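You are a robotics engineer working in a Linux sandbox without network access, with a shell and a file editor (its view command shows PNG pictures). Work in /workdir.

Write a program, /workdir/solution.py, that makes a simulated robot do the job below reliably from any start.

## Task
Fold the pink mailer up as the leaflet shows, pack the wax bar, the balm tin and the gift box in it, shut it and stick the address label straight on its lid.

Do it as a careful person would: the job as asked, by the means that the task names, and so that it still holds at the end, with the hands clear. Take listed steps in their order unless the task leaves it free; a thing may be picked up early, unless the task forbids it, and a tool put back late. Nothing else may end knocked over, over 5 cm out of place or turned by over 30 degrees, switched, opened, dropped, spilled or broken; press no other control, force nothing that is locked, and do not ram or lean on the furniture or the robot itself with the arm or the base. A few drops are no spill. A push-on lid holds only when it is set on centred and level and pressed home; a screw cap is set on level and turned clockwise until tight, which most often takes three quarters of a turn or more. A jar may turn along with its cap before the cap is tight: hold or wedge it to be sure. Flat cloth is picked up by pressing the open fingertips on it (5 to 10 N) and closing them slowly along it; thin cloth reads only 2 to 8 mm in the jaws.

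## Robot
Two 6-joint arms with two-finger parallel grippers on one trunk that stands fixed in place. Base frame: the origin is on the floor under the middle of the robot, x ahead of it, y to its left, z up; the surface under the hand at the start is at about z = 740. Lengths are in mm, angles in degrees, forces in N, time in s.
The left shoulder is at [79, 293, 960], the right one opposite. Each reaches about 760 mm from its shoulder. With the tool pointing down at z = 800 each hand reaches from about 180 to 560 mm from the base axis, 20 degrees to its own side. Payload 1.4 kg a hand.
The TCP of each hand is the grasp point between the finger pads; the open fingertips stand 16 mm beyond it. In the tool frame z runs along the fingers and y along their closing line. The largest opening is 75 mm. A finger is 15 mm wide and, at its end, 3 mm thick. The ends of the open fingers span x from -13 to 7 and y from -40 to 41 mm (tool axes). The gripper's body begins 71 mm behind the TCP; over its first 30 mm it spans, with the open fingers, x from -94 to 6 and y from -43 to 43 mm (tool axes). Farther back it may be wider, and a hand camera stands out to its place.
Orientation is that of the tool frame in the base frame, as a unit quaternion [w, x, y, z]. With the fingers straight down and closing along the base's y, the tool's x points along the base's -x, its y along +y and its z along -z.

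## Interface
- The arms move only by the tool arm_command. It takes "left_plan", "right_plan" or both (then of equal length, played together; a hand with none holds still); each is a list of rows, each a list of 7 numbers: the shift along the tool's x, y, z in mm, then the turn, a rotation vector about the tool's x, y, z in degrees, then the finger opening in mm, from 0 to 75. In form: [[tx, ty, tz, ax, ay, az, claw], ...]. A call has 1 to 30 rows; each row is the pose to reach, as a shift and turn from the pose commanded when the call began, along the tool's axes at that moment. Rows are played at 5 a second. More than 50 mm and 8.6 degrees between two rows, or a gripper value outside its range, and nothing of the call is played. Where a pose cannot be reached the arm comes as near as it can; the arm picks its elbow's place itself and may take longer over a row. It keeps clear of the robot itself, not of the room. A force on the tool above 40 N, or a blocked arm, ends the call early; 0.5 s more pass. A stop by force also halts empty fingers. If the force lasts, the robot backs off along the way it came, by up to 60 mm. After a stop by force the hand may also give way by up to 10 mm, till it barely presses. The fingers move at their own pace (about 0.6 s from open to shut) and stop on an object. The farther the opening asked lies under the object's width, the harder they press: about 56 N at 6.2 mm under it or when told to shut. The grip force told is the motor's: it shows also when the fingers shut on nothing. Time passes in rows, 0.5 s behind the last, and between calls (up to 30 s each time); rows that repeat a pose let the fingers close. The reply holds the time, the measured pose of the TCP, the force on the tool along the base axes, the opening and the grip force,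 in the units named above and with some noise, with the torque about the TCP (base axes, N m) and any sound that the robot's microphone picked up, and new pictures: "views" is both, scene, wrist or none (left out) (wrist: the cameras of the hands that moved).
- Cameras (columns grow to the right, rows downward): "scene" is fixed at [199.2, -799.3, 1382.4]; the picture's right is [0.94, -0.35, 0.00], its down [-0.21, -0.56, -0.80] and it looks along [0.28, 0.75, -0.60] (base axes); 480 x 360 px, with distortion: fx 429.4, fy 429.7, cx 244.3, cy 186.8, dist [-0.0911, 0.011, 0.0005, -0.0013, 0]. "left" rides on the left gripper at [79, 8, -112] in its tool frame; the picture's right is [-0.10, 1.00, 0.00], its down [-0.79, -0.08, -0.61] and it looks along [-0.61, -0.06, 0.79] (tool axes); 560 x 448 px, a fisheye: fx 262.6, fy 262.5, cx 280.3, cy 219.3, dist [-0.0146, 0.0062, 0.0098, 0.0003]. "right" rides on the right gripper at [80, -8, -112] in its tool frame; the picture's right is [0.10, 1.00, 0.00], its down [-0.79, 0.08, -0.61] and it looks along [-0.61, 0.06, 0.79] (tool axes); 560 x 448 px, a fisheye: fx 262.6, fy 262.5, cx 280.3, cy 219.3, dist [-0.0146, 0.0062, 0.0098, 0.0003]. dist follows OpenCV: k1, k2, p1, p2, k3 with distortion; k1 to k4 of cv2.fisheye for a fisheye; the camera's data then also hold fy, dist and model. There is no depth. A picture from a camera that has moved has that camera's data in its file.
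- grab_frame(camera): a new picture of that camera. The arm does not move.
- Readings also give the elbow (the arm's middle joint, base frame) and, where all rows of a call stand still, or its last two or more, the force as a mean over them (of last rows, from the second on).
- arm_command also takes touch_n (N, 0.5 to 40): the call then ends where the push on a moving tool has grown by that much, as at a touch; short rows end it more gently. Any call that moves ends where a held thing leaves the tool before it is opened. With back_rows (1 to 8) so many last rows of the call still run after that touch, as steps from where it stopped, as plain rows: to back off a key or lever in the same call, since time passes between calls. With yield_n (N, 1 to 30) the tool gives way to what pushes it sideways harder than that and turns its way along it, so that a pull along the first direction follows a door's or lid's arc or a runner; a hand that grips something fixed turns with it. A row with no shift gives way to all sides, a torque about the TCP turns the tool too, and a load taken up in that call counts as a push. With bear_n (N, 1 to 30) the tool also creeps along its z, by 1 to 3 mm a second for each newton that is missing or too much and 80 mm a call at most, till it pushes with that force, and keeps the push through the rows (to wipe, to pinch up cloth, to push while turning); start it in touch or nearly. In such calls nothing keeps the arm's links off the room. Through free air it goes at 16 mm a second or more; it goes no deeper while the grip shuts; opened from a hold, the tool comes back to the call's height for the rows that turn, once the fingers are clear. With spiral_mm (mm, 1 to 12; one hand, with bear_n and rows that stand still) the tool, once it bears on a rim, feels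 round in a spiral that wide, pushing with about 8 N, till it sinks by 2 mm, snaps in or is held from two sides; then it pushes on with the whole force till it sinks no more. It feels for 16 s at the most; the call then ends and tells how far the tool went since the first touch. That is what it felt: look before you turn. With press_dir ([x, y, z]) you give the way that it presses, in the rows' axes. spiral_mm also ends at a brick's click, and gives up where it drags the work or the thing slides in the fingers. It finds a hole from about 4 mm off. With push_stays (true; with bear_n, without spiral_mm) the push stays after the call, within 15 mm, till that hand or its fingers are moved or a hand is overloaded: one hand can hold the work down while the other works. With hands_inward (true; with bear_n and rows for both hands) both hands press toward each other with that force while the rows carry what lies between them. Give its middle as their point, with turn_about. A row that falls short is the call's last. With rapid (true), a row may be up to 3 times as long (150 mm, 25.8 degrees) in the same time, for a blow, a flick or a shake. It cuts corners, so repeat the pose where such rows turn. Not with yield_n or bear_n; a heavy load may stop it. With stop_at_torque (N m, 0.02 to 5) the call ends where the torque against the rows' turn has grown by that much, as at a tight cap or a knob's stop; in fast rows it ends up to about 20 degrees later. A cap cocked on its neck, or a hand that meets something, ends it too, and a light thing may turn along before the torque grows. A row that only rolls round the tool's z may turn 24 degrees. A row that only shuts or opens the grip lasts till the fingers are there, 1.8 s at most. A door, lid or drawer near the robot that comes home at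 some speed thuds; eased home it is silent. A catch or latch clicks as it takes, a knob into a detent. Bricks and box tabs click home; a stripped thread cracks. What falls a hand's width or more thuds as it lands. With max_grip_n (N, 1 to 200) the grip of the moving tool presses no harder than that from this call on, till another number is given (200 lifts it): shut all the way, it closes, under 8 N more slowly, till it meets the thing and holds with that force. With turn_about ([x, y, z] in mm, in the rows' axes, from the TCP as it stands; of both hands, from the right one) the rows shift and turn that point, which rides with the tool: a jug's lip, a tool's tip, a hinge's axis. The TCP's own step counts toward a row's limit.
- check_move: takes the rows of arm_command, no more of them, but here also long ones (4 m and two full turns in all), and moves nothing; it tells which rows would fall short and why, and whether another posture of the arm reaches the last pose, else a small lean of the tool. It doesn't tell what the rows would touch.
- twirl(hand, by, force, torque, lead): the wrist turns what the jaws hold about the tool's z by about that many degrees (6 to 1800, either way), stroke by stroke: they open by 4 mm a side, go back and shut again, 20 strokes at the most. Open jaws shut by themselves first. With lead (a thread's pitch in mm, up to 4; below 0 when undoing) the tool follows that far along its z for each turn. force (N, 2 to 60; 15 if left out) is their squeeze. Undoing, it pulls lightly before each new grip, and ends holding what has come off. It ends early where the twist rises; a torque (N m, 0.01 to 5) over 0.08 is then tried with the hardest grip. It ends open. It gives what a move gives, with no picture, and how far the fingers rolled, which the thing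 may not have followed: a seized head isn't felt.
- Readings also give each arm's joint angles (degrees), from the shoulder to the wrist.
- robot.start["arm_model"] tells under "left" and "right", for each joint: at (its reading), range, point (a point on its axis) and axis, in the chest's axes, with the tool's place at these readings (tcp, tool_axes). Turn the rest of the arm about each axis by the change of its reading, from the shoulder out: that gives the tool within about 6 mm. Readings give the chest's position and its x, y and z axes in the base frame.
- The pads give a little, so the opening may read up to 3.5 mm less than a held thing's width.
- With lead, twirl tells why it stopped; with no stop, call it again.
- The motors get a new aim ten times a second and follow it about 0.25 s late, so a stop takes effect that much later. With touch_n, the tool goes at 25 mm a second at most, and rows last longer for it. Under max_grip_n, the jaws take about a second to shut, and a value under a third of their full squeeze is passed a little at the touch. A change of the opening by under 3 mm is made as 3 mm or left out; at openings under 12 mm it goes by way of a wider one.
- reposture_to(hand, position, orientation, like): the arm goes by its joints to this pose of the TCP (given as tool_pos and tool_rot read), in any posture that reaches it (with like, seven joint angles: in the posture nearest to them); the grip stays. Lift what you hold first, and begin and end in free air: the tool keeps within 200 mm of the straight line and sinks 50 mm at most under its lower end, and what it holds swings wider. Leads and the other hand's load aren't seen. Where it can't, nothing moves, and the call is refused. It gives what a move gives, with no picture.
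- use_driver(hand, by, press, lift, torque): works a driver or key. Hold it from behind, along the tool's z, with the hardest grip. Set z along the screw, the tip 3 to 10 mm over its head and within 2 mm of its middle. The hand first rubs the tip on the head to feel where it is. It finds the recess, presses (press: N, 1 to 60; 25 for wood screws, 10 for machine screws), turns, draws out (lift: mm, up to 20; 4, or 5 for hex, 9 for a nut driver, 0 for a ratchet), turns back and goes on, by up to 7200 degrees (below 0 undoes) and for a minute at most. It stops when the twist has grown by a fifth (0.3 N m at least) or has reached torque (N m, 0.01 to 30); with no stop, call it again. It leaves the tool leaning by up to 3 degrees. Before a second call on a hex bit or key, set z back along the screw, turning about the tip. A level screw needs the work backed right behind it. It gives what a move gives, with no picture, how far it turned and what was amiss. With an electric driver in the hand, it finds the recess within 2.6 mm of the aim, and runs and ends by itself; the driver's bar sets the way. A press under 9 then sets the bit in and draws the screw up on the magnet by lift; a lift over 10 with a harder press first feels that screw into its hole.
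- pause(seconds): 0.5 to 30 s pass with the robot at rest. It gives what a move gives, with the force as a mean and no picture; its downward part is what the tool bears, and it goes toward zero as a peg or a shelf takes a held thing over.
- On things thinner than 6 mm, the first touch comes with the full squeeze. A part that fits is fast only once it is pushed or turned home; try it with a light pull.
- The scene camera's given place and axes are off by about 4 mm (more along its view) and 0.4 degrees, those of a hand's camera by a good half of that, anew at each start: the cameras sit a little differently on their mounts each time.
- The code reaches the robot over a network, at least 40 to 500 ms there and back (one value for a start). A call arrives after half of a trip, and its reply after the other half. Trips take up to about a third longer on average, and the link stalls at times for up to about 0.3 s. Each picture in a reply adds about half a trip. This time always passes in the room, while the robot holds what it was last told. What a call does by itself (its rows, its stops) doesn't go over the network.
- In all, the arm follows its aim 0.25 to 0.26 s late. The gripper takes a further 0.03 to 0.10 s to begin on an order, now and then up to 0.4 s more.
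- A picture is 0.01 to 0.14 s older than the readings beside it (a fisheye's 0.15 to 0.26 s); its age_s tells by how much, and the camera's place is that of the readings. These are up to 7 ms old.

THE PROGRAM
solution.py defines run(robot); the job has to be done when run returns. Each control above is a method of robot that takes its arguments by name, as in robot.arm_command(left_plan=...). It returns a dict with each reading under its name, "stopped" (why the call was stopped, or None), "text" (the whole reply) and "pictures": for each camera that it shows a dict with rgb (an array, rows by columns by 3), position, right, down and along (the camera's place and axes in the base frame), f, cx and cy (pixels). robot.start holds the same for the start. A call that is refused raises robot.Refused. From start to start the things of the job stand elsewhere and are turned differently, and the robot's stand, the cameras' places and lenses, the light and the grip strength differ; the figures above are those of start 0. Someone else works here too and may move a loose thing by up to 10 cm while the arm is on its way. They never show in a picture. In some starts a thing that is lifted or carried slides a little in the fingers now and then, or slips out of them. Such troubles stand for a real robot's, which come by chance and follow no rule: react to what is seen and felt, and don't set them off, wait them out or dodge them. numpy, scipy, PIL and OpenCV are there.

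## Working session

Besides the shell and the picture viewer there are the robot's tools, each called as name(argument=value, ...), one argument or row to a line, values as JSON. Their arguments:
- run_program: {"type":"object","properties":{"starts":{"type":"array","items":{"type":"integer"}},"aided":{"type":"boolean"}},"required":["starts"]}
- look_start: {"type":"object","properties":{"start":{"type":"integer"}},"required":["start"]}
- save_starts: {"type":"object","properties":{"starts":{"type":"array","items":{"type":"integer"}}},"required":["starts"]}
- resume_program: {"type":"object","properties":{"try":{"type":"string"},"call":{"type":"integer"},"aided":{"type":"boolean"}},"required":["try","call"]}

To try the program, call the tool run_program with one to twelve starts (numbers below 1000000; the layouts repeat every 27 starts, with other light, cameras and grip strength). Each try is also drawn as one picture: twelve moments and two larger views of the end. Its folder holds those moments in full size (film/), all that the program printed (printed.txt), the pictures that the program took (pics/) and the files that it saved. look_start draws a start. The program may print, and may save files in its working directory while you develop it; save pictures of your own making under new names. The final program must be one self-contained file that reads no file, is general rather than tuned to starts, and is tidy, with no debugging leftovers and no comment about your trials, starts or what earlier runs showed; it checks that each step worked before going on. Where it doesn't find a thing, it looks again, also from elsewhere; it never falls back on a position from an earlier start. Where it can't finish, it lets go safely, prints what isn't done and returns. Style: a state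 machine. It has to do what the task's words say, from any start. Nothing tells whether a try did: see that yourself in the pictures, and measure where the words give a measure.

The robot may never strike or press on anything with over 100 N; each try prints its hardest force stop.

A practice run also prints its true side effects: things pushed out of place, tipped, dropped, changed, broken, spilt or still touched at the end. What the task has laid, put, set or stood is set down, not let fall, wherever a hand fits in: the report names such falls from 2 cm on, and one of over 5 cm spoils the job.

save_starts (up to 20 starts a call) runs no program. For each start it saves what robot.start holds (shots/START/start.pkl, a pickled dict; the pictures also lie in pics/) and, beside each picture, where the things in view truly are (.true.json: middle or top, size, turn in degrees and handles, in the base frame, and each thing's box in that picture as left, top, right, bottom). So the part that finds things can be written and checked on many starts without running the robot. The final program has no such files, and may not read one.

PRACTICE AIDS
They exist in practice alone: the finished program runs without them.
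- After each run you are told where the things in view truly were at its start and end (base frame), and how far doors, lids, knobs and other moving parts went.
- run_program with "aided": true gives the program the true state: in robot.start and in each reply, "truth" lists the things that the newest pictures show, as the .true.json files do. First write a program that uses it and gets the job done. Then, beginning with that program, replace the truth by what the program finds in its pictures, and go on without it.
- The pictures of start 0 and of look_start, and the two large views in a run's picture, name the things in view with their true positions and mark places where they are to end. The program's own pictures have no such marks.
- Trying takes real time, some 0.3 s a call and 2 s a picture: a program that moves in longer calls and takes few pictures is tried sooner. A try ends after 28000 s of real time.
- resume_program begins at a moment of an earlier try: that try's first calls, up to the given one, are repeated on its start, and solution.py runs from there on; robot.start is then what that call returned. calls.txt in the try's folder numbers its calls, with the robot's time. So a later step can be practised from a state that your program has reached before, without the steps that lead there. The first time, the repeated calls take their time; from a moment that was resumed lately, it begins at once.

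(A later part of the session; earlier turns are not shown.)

run_program(
  starts=[0,1,2],
  aided=true,
)

```text
start 0: the program ran to its end; ended at 140 s after 67 calls; force stops 0; side effects: none; picture: runs/003_start0/film.png
truly, at the start (base frame, mm): pink mailer middle [362.0, -96.0, 741.0], turned -73.0 degrees; wax bar middle [435.0, 245.0, 753.0], turned -79.0 degrees; pink mailer inside top [366.0, -95.0, 743.0], turned -73.0 degrees; balm tin middle [350.0, 224.0, 753.0], turned -68.0 degrees; gift box middle [521.0, 266.0, 753.0], turned -72.0 degrees; address label middle [431.0, -420.0, 815.0], turned -54.0 degrees; pink mailer left inner wall middle [303.0, 92.0, 741.0], turned to 0.0 degrees (shut 90.0, open 0.0); order tray middle [435.0, 245.0, 744.0], turned -76.0 degrees; pink mailer left wall top middle [313.0, 58.0, 741.0], turned to 0.0 degrees (shut 90.0, open 0.0); pink mailer front wall middle [277.0, -123.0, 741.0], turned to 0.0 degrees (shut 90.0, open 0.0); pink mailer left back ear middle [411.0, 40.0, 741.0], turned to 0.0 degrees (shut 90.0, open 0.0); pink mailer left outer wall middle [324.0, 24.0, 741.0], turned to -0.0 degrees (shut 90.0, open 0.0); pink mailer right front ear middle [313.0, -232.0, 741.0], turned to -0.0 degrees (shut 90.0, open 0.0); pink mailer right outer wall middle [400.0, -216.0, 741.0], turned to -0.0 degrees (shut 90.0, open 0.0); pink mailer left lid wing middle [499.0, 58.0, 741.0], turned to 0.0 degrees (shut 90.0, open 0.0); pink mailer right wall top middle [410.0, -251.0, 741.0], turned to 0.0 degrees (shut 90.0, open 0.0)
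truly, at the end (base frame, mm): pink mailer middle [362.0, -96.0, 741.0], turned -73.0 degrees; wax bar middle [435.0, 245.0, 753.0], turned -79.0 degrees; pink mailer inside top [366.0, -95.0, 743.0], turned -73.0 degrees; balm tin middle [350.0, 224.0, 753.0], turned -68.0 degrees; gift box middle [521.0, 266.0, 753.0], turned -72.0 degrees; address label middle [431.0, -420.0, 815.0], turned -54.0 degrees; label feeder middle [461.0, -397.0, 777.0], turned -54.0 degrees; pink mailer right front ear middle [313.0, -232.0, 741.0], turned to -0.0 degrees (shut 90.0, open 0.0); pink mailer right inner wall middle [421.0, -284.0, 741.0], turned to 0.0 degrees (shut 90.0, open 0.0); pink mailer right wall top middle [410.0, -251.0, 741.0], turned to 0.0 degrees (shut 90.0, open 0.0); order tray middle [435.0, 245.0, 744.0], turned -76.0 degrees; pink mailer right outer wall middle [400.0, -216.0, 741.0], turned to -0.0 degrees (shut 90.0, open 0.0); pink mailer front wall middle [277.0, -123.0, 741.0], turned to 0.0 degrees (shut 90.0, open 0.0); pink mailer right back ear middle [480.0, -180.0, 741.0], turned to 0.0 degrees (shut 90.0, open 0.0); pink mailer left inner wall middle [303.0, 92.0, 741.0], turned to 0.0 degrees (shut 90.0, open 0.0); pink mailer left wall top middle [313.0, 58.0, 741.0], turned to 0.0 degrees (shut 90.0, open 0.0)
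truly, parts that move: pink mailer left inner wall turns from 90 (shut) to 0 (open) degrees: 0 at the start, 0 to 0 on the way, 0 at the end; pink mailer left wall top turns from 90 (shut) to 0 (open) degrees: 0 at the start, 0 to 0 on the way, 0 at the end; pink mailer front wall turns from 90 (shut) to 0 (open) degrees: 0 at the start, 0 to 0 on the way, 0 at the end; pink mailer left back ear turns from 90 (shut) to 0 (open) degrees: 0 at the start, 0 to 0 on the way, 0 at the end; pink mailer left outer wall turns from 90 (shut) to 0 (open) degrees: -0 at the start, -0 to -0 on the way, -0 at the end; pink mailer right front ear turns from 90 (shut) to 0 (open) degrees: -0 at the start, -0 to -0 on the way, -0 at the end; pink mailer right outer wall turns from 90 (shut) to 0 (open) degrees: -0 at the start, -0 to -0 on the way, -0 at the end; pink mailer left lid wing turns from 90 (shut) to 0 (open) degrees: 0 at the start, 0 to 0 on the way, 0 at the end
 24.86] err [ 0.76  1.33  0.46 -0.54  0.78 -0.38] rd [ 0.08  0.03 -0.08  0.03  0.02 -0.04] None False [-0.1, 0.8, -1.1]
right dq [-0.15  0.06  0.18  0.02 -0.24 -0.17] err [ 0.63  1.29  0.24 -0.25  0.6  -0.03] rd [ 0.    0.05 -0.12  0.04  0.    0.04] None False [-0.3, 0.3, -0.6]
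right dq [ 0.88 -0.01 -1.68  0.84  0.42  0.87] err [ 0.02  1.32  0.82 -0.38  0.25 -0.75] rd [ 0.08  0.08 -0.12  0.16  0.06  0.1 ] None False [0.8, 0.3, -1.1]
right dq [-1.01  2.48 -3.18  1.71 -1.47  2.02] err [ 0.46 -1.27  1.08 -1.05  0.74 -1.17] rd [ 0.01  0.17 -0.14  0.09  0.09 -0.  ] None False [-2.2, -0.4, -1.3]
right dq [ 0.3  -0.22 -0.02  0.01  0.36  0.21] err [ 0.15 -0.5   0.67 -0.39  0.19 -0.82] rd [ 0.    0.12 -0.17  0.07 -0.01 -0.14] None False [-1.0, -0.7, -1.5]
right dq [-1.22  0.46  0.75  2.12 -1.68 -0.54] err [ 0.45 -0.82  0.06 -0.68  0.93 -0.31] rd [-0.02  0.06 -0.13  0.1   0.06 -0.07] None False [-1.3, -0.4, -0.2]
right dq [ 4.   -4.07 -3.6   1.55  3.06 -2.01] err [-0.3   0.83  0.83 -0.72 -1.02  0.73] rd [-0.07 -0.06  0.04  0.01 -0.04 -0.03] None False [0.2, -0.2, -0.2]
right dq [ 0.16  0.04  0.46 -0.    0.3  -0.27] err [-0.48  0.78  0.34 -0.54 -0.87  0.63] rd [-0.09  0.03  0.   -0.01 -0.09 -0.1 ] None False [0.6, -0.4, -0.3]
right dq [-0.18 -0.1   1.14  0.58 -0.75  0.68] err [-0.28  0.85 -0.31 -0.75 -0.07 -0.03] rd [-0.07  0.1  -0.11  0.06 -0.05 -0.08] None False [1.1, 0.7, 0.2]
right dq [ 2.31 -0.33 -0.77 -0.58 -5.08  0.57] err [-0.6   1.22  0.41 -0.21  1.02 -0.3 ] rd [ 0.02  0.04 -0.06  0.03  0.06  0.12] None False [0.1, -0.6, 0.2]
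right dq [ 0.07 -0.26  0.22 -0.41 -0.17 -0.14] err [-0.54  1.56  0.03  0.26  0.52 -0.25] rd [-0.05  0.12 -0.21  0.08 -0.01  0.02] None False [0.9, 1.6, 0.5]
right dq [ 1.99 -1.6   0.56  0.94  0.38  1.18] err [-0.6   1.06 -0.67 -0.59  0.13 -1.04] rd [-0.03  0.12 -0.16  0.07 -0.02 -0.08] None False [1.3, 0.6, 1.1]
right dq [-3.01 -6.84  2.3  -3.59 -0.98 -3.54] err [ 0.53  0.67 -0.81  0.87  0.9   1.13] rd [-0.   -0.02  0.   -0.06 -0.03  0.05] None False [0.9, 0.7, 1.7]
right dq [ 0.32  0.26 -0.22  0.27  0.04 -0.04] err [ 0.22  0.43 -0.47  0.19  0.59  0.75] rd [ 0.    0.    0.03  0.03 -0.1  -0.07] None False [-0.5, 0.8, 1.1]
right dq [ 0.06 -0.2   0.62  0.31 -0.35  1.01] err [ 0.32  0.62 -0.99 -0.12  0.91 -0.1 ] rd [ 0.06 -0.01  0.02 -0.06  0.07  0.09] None False [1.1, 0.6, 1.2]
right dq [-56.06   5.18  19.57 -14.99   5.84 -30.71] err [ 0.11 -1.06 -0.26  0.6  -0.5   0.62] rd [ 0.09 -0.01  0.03  0.07  0.    0.1 ] None False [-1.0, 0.3, 0.3]

start 1: the program ran to its end; ended at 140 s after 67 calls; force stops 0; side effects: none; picture: runs/003_start1/film.png
truly, at the start (base frame, mm): pink mailer middle [430.0, -45.0, 741.0], turned -74.0 degrees; wax bar middle [477.0, 277.0, 753.0], turned -96.0 degrees; pink mailer inside top [434.0, -44.0, 743.0], turned -74.0 degrees; balm tin middle [389.0, 282.0, 753.0], turned -85.0 degrees; gift box middle [565.0, 272.0, 753.0], turned -89.0 degrees; address label middle [472.0, -365.0, 815.0], turned -92.0 degrees; label feeder middle [510.0, -366.0, 777.0], turned -92.0 degrees; pink mailer right inner wall middle [483.0, -235.0, 741.0], turned to 0.0 degrees (shut 90.0, open 0.0); orange t-shirt middle [661.0, -569.0, 770.0], its own corners (two of the hem, then the upper outer ends) [[673.0, -601.0,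 749.0], [679.0, -575.0, 741.0], [748.0, -511.0, 741.0], [562.0, -596.0, 742.0]], the middle of its top edge [645.0, -526.0, 742.0], 22% lying open; pink mailer right front ear middle [377.0, -180.0, 741.0], turned to -0.0 degrees (shut 90.0, open 0.0); pink mailer right wall top middle [474.0, -201.0, 741.0], turned to 0.0 degrees (shut 90.0, open 0.0); order tray middle [477.0, 277.0, 744.0], turned -93.0 degrees; pink mailer right outer wall middle [464.0, -167.0, 741.0], turned to -0.0 degrees (shut 90.0, open 0.0)
truly, at the end (base frame, mm): pink mailer middle [430.0, -45.0, 741.0], turned -74.0 degrees; wax bar middle [477.0, 277.0, 753.0], turned -96.0 degrees; pink mailer inside top [434.0, -44.0, 743.0], turned -74.0 degrees; balm tin middle [389.0, 282.0, 753.0], turned -85.0 degrees; gift box middle [565.0, 272.0, 753.0], turned -89.0 degrees; address label middle [472.0, -365.0, 815.0], turned -92.0 degrees; label feeder middle [510.0, -366.0, 777.0], turned -92.0 degrees; order tray middle [477.0, 277.0, 744.0], turned -93.0 degrees; pink mailer right front ear middle [377.0, -180.0, 741.0], turned to -0.0 degrees (shut 90.0, open 0.0); pink mailer right inner wall middle [483.0, -235.0, 741.0], turned to 0.0 degrees (shut 90.0, open 0.0); pink mailer right wall top middle [474.0, -201.0, 741.0], turned to 0.0 degrees (shut 90.0, open 0.0); pink mailer left inner wall middle [376.0, 144.0, 741.0], turned to 0.0 degrees (shut 90.0, open 0.0); pink mailer right outer wall middle [464.0, -167.0, 741.0], turned to -0.0 degrees (shut 90.0, open 0.0); pink mailer left wall top middle [386.0, 110.0, 741.0], turned to 0.0 degrees (shut 90.0, open 0.0); pink mailer front wall middle [344.0, -69.0, 741.0], turned to 0.0 degrees (shut 90.0, open 0.0); pink mailer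 left outer wall middle [396.0, 76.0, 741.0], turned to -0.0 degrees (shut 90.0, open 0.0)
truly, parts that move: pink mailer right inner wall turns from 90 (shut) to 0 (open) degrees: 0 at the start, 0 to 0 on the way, 0 at the end; pink mailer right front ear turns from 90 (shut) to 0 (open) degrees: -0 at the start, -0 to -0 on the way, -0 at the end; pink mailer right wall top turns from 90 (shut) to 0 (open) degrees: 0 at the start, 0 to 0 on the way, 0 at the end; pink mailer right outer wall turns from 90 (shut) to 0 (open) degrees: -0 at the start, -0 to -0 on the way, -0 at the end; pink mailer left inner wall turns from 90 (shut) to 0 (open) degrees: 0 at the start, 0 to 0 on the way, 0 at the end; pink mailer left wall top turns from 90 (shut) to 0 (open) degrees: 0 at the start, 0 to 0 on the way, 0 at the end; pink mailer left outer wall turns from 90 (shut) to 0 (open) degrees: -0 at the start, -0 to -0 on the way, -0 at the end; pink mailer front wall turns from 90 (shut) to 0 (open) degrees: 0 at the start, 0 to 0 on the way, 0 at the end
22.88] err [-0.03 -1.49  1.19 -0.67  0.57 -0.96] rd [-0.01 -0.04  0.   -0.04 -0.08 -0.05] None False [-1.5, 1.9, -1.1]
right dq [ 0.3  -0.22 -0.02  0.01  0.36  0.21] err [-0.21 -0.97  0.56 -0.33  0.22 -0.71] rd [ 0.01 -0.04  0.06  0.02  0.03 -0.08] None False [-1.7, 1.4, 0.2]
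right dq [-1.22  0.46  0.75  2.12 -1.68 -0.54] err [ 0.45 -1.17 -0.13 -0.79  0.79 -0.14] rd [-0.05 -0.08  0.01 -0.03  0.02 -0.05] None False [-0.9, 0.6, -0.2]
right dq [ 4.   -4.07 -3.6   1.55  3.06 -2.01] err [-0.13  1.06  1.   -0.71 -1.    1.02] rd [-0.03 -0.02  0.04  0.01 -0.12 -0.  ] None False [-0.6, 0.0, -0.7]
right dq [ 0.16  0.04  0.46 -0.    0.3  -0.27] err [-0.22  0.94  0.47 -0.33 -0.79  0.55] rd [-0.06  0.   -0.04  0.09 -0.01 -0.04] None False [-0.3, 0.1, -0.7]
right dq [-0.18 -0.1   1.14  0.58 -0.75  0.68] err [-0.1   1.04 -0.65 -0.52 -0.07 -0.07] rd [-0.02 -0.   -0.01  0.08 -0.04  0.02] None False [1.7, 0.0, 1.4]
right dq [ 2.31 -0.33 -0.77 -0.58 -5.08  0.57] err [-0.38  1.36  0.14  0.    1.1  -0.5 ] rd [ 0.01 -0.01  0.    0.02  0.04 -0.04] None False [1.0, -0.9, -0.9]
right dq [ 0.07 -0.26  0.22 -0.41 -0.17 -0.14] err [-0.48  1.56 -0.09  0.4   0.7  -0.37] rd [-0.02  0.03 -0.   -0.   -0.02 -0.16] None False [0.3, -1.2, -0.3]
right dq [ 1.99 -1.6   0.56  0.94  0.38  1.18] err [-0.3   0.92 -0.68 -0.49  0.32 -0.71] rd [-0.05 -0.02  0.06 -0.05 -0.03  0.09] None False [1.5, -0.4, 0.3]
right dq [-3.01 -6.84  2.3  -3.59 -0.98 -3.54] err [ 0.18  1.02 -1.39  1.62  0.68  0.82] rd [ 0.02  0.05 -0.14  0.08 -0.04 -0.02] None False [0.8, 0.0, -0.4]
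right dq [ 0.32  0.26 -0.22  0.27  0.04 -0.04] err [-0.12  0.74 -1.05  0.96  0.45  0.56] rd [-0.07  0.02 -0.12  0.09 -0.04 -0.13] None False [1.6, -1.4, 0.5]
right dq [ 0.06 -0.2   0.62  0.31 -0.35  1.01] err [-0.07  0.94 -1.24  0.6   0.63 -0.34] rd [ 0.04  0.02 -0.09  0.03 -0.01 -0.01] None False [0.7, -0.4, 1.0]
right dq [-1.83  0.86  1.27  4.44 -1.52  5.23] err [ 0.14  0.08 -0.73 -0.79  0.71 -1.27] rd [-0.08  0.03 -0.12  0.09  0.06 -0.01] None False [0.8, -0.3, 0.0]
right dq [ 0.05 -0.06 -0.2   0.18  0.01 -0.33] err [ 0.07  0.07 -0.27 -0.61  0.63 -0.29] rd [-0.1  -0.05  0.04  0.04 -0.01 -0.06] None False [0.7, -0.3, 1.1]
right dq [-1.13 -0.56 -0.68  1.09  1.38  0.87] err [ 0.42  0.64  0.33 -0.62 -0.48 -0.61] rd [ 0.02 -0.03 -0.03  0.02 -0.04 -0.02] None False [1.0, -0.4, -0.7]
right dq [  6.04  -3.71  20.38 -11.98   4.36  24.25] err [-0.17  1.43 -0.96  0.72 -0.55 -0.83] rd [-0.02 -0.06  0.05 -0.02 -0.05  0.01] None False [1.9, -1.5, 0.4]

start 2: the program ran to its end; ended at 144 s after 67 calls; force stops 0; side effects: none; picture: runs/003_start2/film.png
truly, at the start (base frame, mm): pink mailer middle [358.0, -97.0, 741.0], turned -100.0 degrees; wax bar middle [405.0, 232.0, 753.0], turned -88.0 degrees; pink mailer inside top [362.0, -98.0, 743.0], turned -100.0 degrees; balm tin middle [318.0, 224.0, 753.0], turned -77.0 degrees; gift box middle [493.0, 240.0, 753.0], turned -81.0 degrees; address label middle [403.0, -415.0, 815.0], turned -79.0 degrees; pink mailer left inner wall middle [391.0, 97.0, 741.0], turned to 0.0 degrees (shut 90.0, open 0.0); pink mailer left front ear middle [291.0, 31.0, 741.0], turned to -0.0 degrees (shut 90.0, open 0.0); pink mailer left wall top middle [385.0, 62.0, 741.0], turned to 0.0 degrees (shut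 90.0, open 0.0); pink mailer left outer wall middle [379.0, 27.0, 741.0], turned to -0.0 degrees (shut 90.0, open 0.0); order tray middle [405.0, 232.0, 744.0], turned -85.0 degrees; pink mailer front wall middle [270.0, -82.0, 741.0], turned to 0.0 degrees (shut 90.0, open 0.0); pink mailer left back ear middle [464.0, 1.0, 741.0], turned to 0.0 degrees (shut 90.0, open 0.0); pink mailer right front ear middle [252.0, -195.0, 741.0], turned to -0.0 degrees (shut 90.0, open 0.0); pink mailer right outer wall middle [336.0, -221.0, 741.0], turned to -0.0 degrees (shut 90.0, open 0.0); pink mailer right wall top middle [330.0, -257.0, 741.0], turned to 0.0 degrees (shut 90.0, open 0.0)
truly, at the end (base frame, mm): pink mailer middle [358.0, -97.0, 741.0], turned -100.0 degrees; wax bar middle [405.0, 232.0, 753.0], turned -88.0 degrees; pink mailer inside top [362.0, -98.0, 743.0], turned -100.0 degrees; gift box middle [493.0, 240.0, 753.0], turned -81.0 degrees; address label middle [403.0, -415.0, 815.0], turned -79.0 degrees; label feeder middle [440.0, -408.0, 777.0], turned -79.0 degrees; pink mailer right inner wall middle [324.0, -291.0, 741.0], turned to 0.0 degrees (shut 90.0, open 0.0); pink mailer right wall top middle [330.0, -257.0, 741.0], turned to 0.0 degrees (shut 90.0, open 0.0); pink mailer right outer wall middle [336.0, -221.0, 741.0], turned to -0.0 degrees (shut 90.0, open 0.0); order tray middle [405.0, 232.0, 744.0], turned -85.0 degrees; pink mailer right front ear middle [252.0, -195.0, 741.0], turned to -0.0 degrees (shut 90.0, open 0.0); pink mailer right back ear middle [424.0, -225.0, 741.0], turned to 0.0 degrees (shut 90.0, open 0.0); pink mailer right lid wing middle [514.0, -232.0, 741.0], turned to 0.0 degrees (shut 90.0, open 0.0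); pink mailer front wall middle [270.0, -82.0, 741.0], turned to 0.0 degrees (shut 90.0, open 0.0); pink mailer left inner wall middle [391.0, 97.0, 741.0], turned to 0.0 degrees (shut 90.0, open 0.0); pink mailer back wall middle [445.0, -112.0, 741.0], turned to -0.0 degrees (shut 90.0, open 0.0)
truly, parts that move: pink mailer left inner wall turns from 90 (shut) to 0 (open) degrees: 0 at the start, 0 to 0 on the way, 0 at the end; pink mailer left front ear turns from 90 (shut) to 0 (open) degrees: -0 at the start, -0 to -0 on the way, -0 at the end; pink mailer left wall top turns from 90 (shut) to 0 (open) degrees: 0 at the start, 0 to 0 on the way, 0 at the end; pink mailer left outer wall turns from 90 (shut) to 0 (open) degrees: -0 at the start, -0 to -0 on the way, -0 at the end; pink mailer front wall turns from 90 (shut) to 0 (open) degrees: 0 at the start, 0 to 0 on the way, 0 at the end; pink mailer left back ear turns from 90 (shut) to 0 (open) degrees: 0 at the start, 0 to 0 on the way, 0 at the end; pink mailer right front ear turns from 90 (shut) to 0 (open) degrees: -0 at the start, -0 to -0 on the way, -0 at the end; pink mailer right outer wall turns from 90 (shut) to 0 (open) degrees: -0 at the start, -0 to -0 on the way, -0 at the end
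.01  35.57] err [-0.08  1.15  0.62 -0.53  0.76 -1.18] rd [ 0.04  0.01 -0.12  0.08  0.04 -0.12] None False [0.0, -0.4, -0.9]
right dq [-0.15  0.06  0.18  0.02 -0.24 -0.17] err [ 0.05  1.05  0.45 -0.36  0.85 -0.81] rd [-0.08 -0.03 -0.1   0.07 -0.   -0.11] None False [0.5, 0.3, 0.2]
right dq [ 0.88 -0.01 -1.68  0.84  0.42  0.87] err [-0.46  1.07  0.69 -0.28  0.54 -0.62] rd [-0.   -0.01 -0.05  0.1  -0.    0.05] None False [-0.2, -0.5, -0.8]
right dq [-1.01  2.48 -3.18  1.71 -1.47  2.02] err [ 0.17 -1.07  0.9  -0.73  0.93 -1.07] rd [-0.08 -0.07 -0.03  0.06  0.02 -0.08] None False [-1.5, -1.2, -0.9]
right dq [ 0.3  -0.22 -0.02  0.01  0.36  0.21] err [ 0.02 -0.51  0.49 -0.    0.45 -0.68] rd [-0.03  0.07 -0.05  0.09 -0.   -0.08] None False [-1.4, -1.1, -1.4]
right dq [-1.22  0.46  0.75  2.12 -1.68 -0.54] err [ 0.64 -1.12 -0.03 -1.89  1.26 -0.06] rd [-0.03 -0.08  0.08  0.03  0.03  0.01] None True [-0.5, -0.8, 0.7]
right dq [ 4.   -4.07 -3.6   1.55  3.06 -2.01] err [-1.98  2.31  3.34 -3.11 -1.5   1.84] rd [-0.05 -0.02  0.05  0.07  0.02  0.  ] None True [1.2, 0.4, 0.1]
right dq [ 0.16  0.04  0.46 -0.    0.3  -0.27] err [-2.07  2.2   2.88 -3.12 -1.56  1.84] rd [-0.08 -0.09  0.05  0.05  0.05  0.03] None False [1.3, 0.6, -0.8]
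right dq [-0.18 -0.1   1.14  0.58 -0.75  0.68] err [-1.85  1.8   3.25 -3.8  -1.    1.07] rd [-0.05 -0.09  0.15 -0.05 -0.13 -0.06] None False [2.1, 1.5, 0.0]
right dq [ 2.31 -0.33 -0.77 -0.58 -5.08  0.57] err [-2.02  2.11  3.78 -3.07  0.25  0.67] rd [-0.01 -0.02  0.01  0.1   0.03  0.01] None False [0.4, -0.1, -0.1]
right dq [ 0.07 -0.26  0.22 -0.41 -0.17 -0.14] err [-2.06  1.84  3.61 -2.81 -0.25  0.76] rd [-0.07 -0.04  0.06  0.05 -0.04 -0.04] None False [0.8, -0.2, -0.1]
right dq [ 1.99 -1.6   0.56  0.94  0.38  1.18] err [-2.32  1.48  2.98 -3.62 -0.67  0.37] rd [-0.04 -0.01 -0.01  0.08  0.02  0.05] None False [1.5, 1.4, 1.3]
right dq [-3.01 -6.84  2.3  -3.59 -0.98 -3.54] err [-1.04  1.41  2.55 -1.91  0.16  2.43] rd [-0.07 -0.01 -0.14  0.1  -0.03 -0.13] None False [1.0, 1.0, 1.6]
right dq [ 0.32  0.26 -0.22  0.27  0.04 -0.04] err [-1.25  1.15  2.88 -2.6   0.08  2.01] rd [-0.07 -0.01 -0.12  0.18  0.03 -0.09] None False [1.2, 1.0, 1.4]
right dq [ 0.06 -0.2   0.62  0.31 -0.35  1.01] err [-1.38  1.31  3.01 -2.94 -0.03  1.05] rd [-0.04  0.04 -0.07  0.15 -0.03 -0.04] None False [1.6, 0.4, 1.4]
right dq [-67.43   8.21  20.43 -18.88   6.5  -41.8 ] err [-1.21 -0.62  3.57 -2.44  0.34  2.11] rd [-0.    0.03 -0.08  0.07  0.04  0.01] None False [-0.4, 0.9, 0.9]
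```

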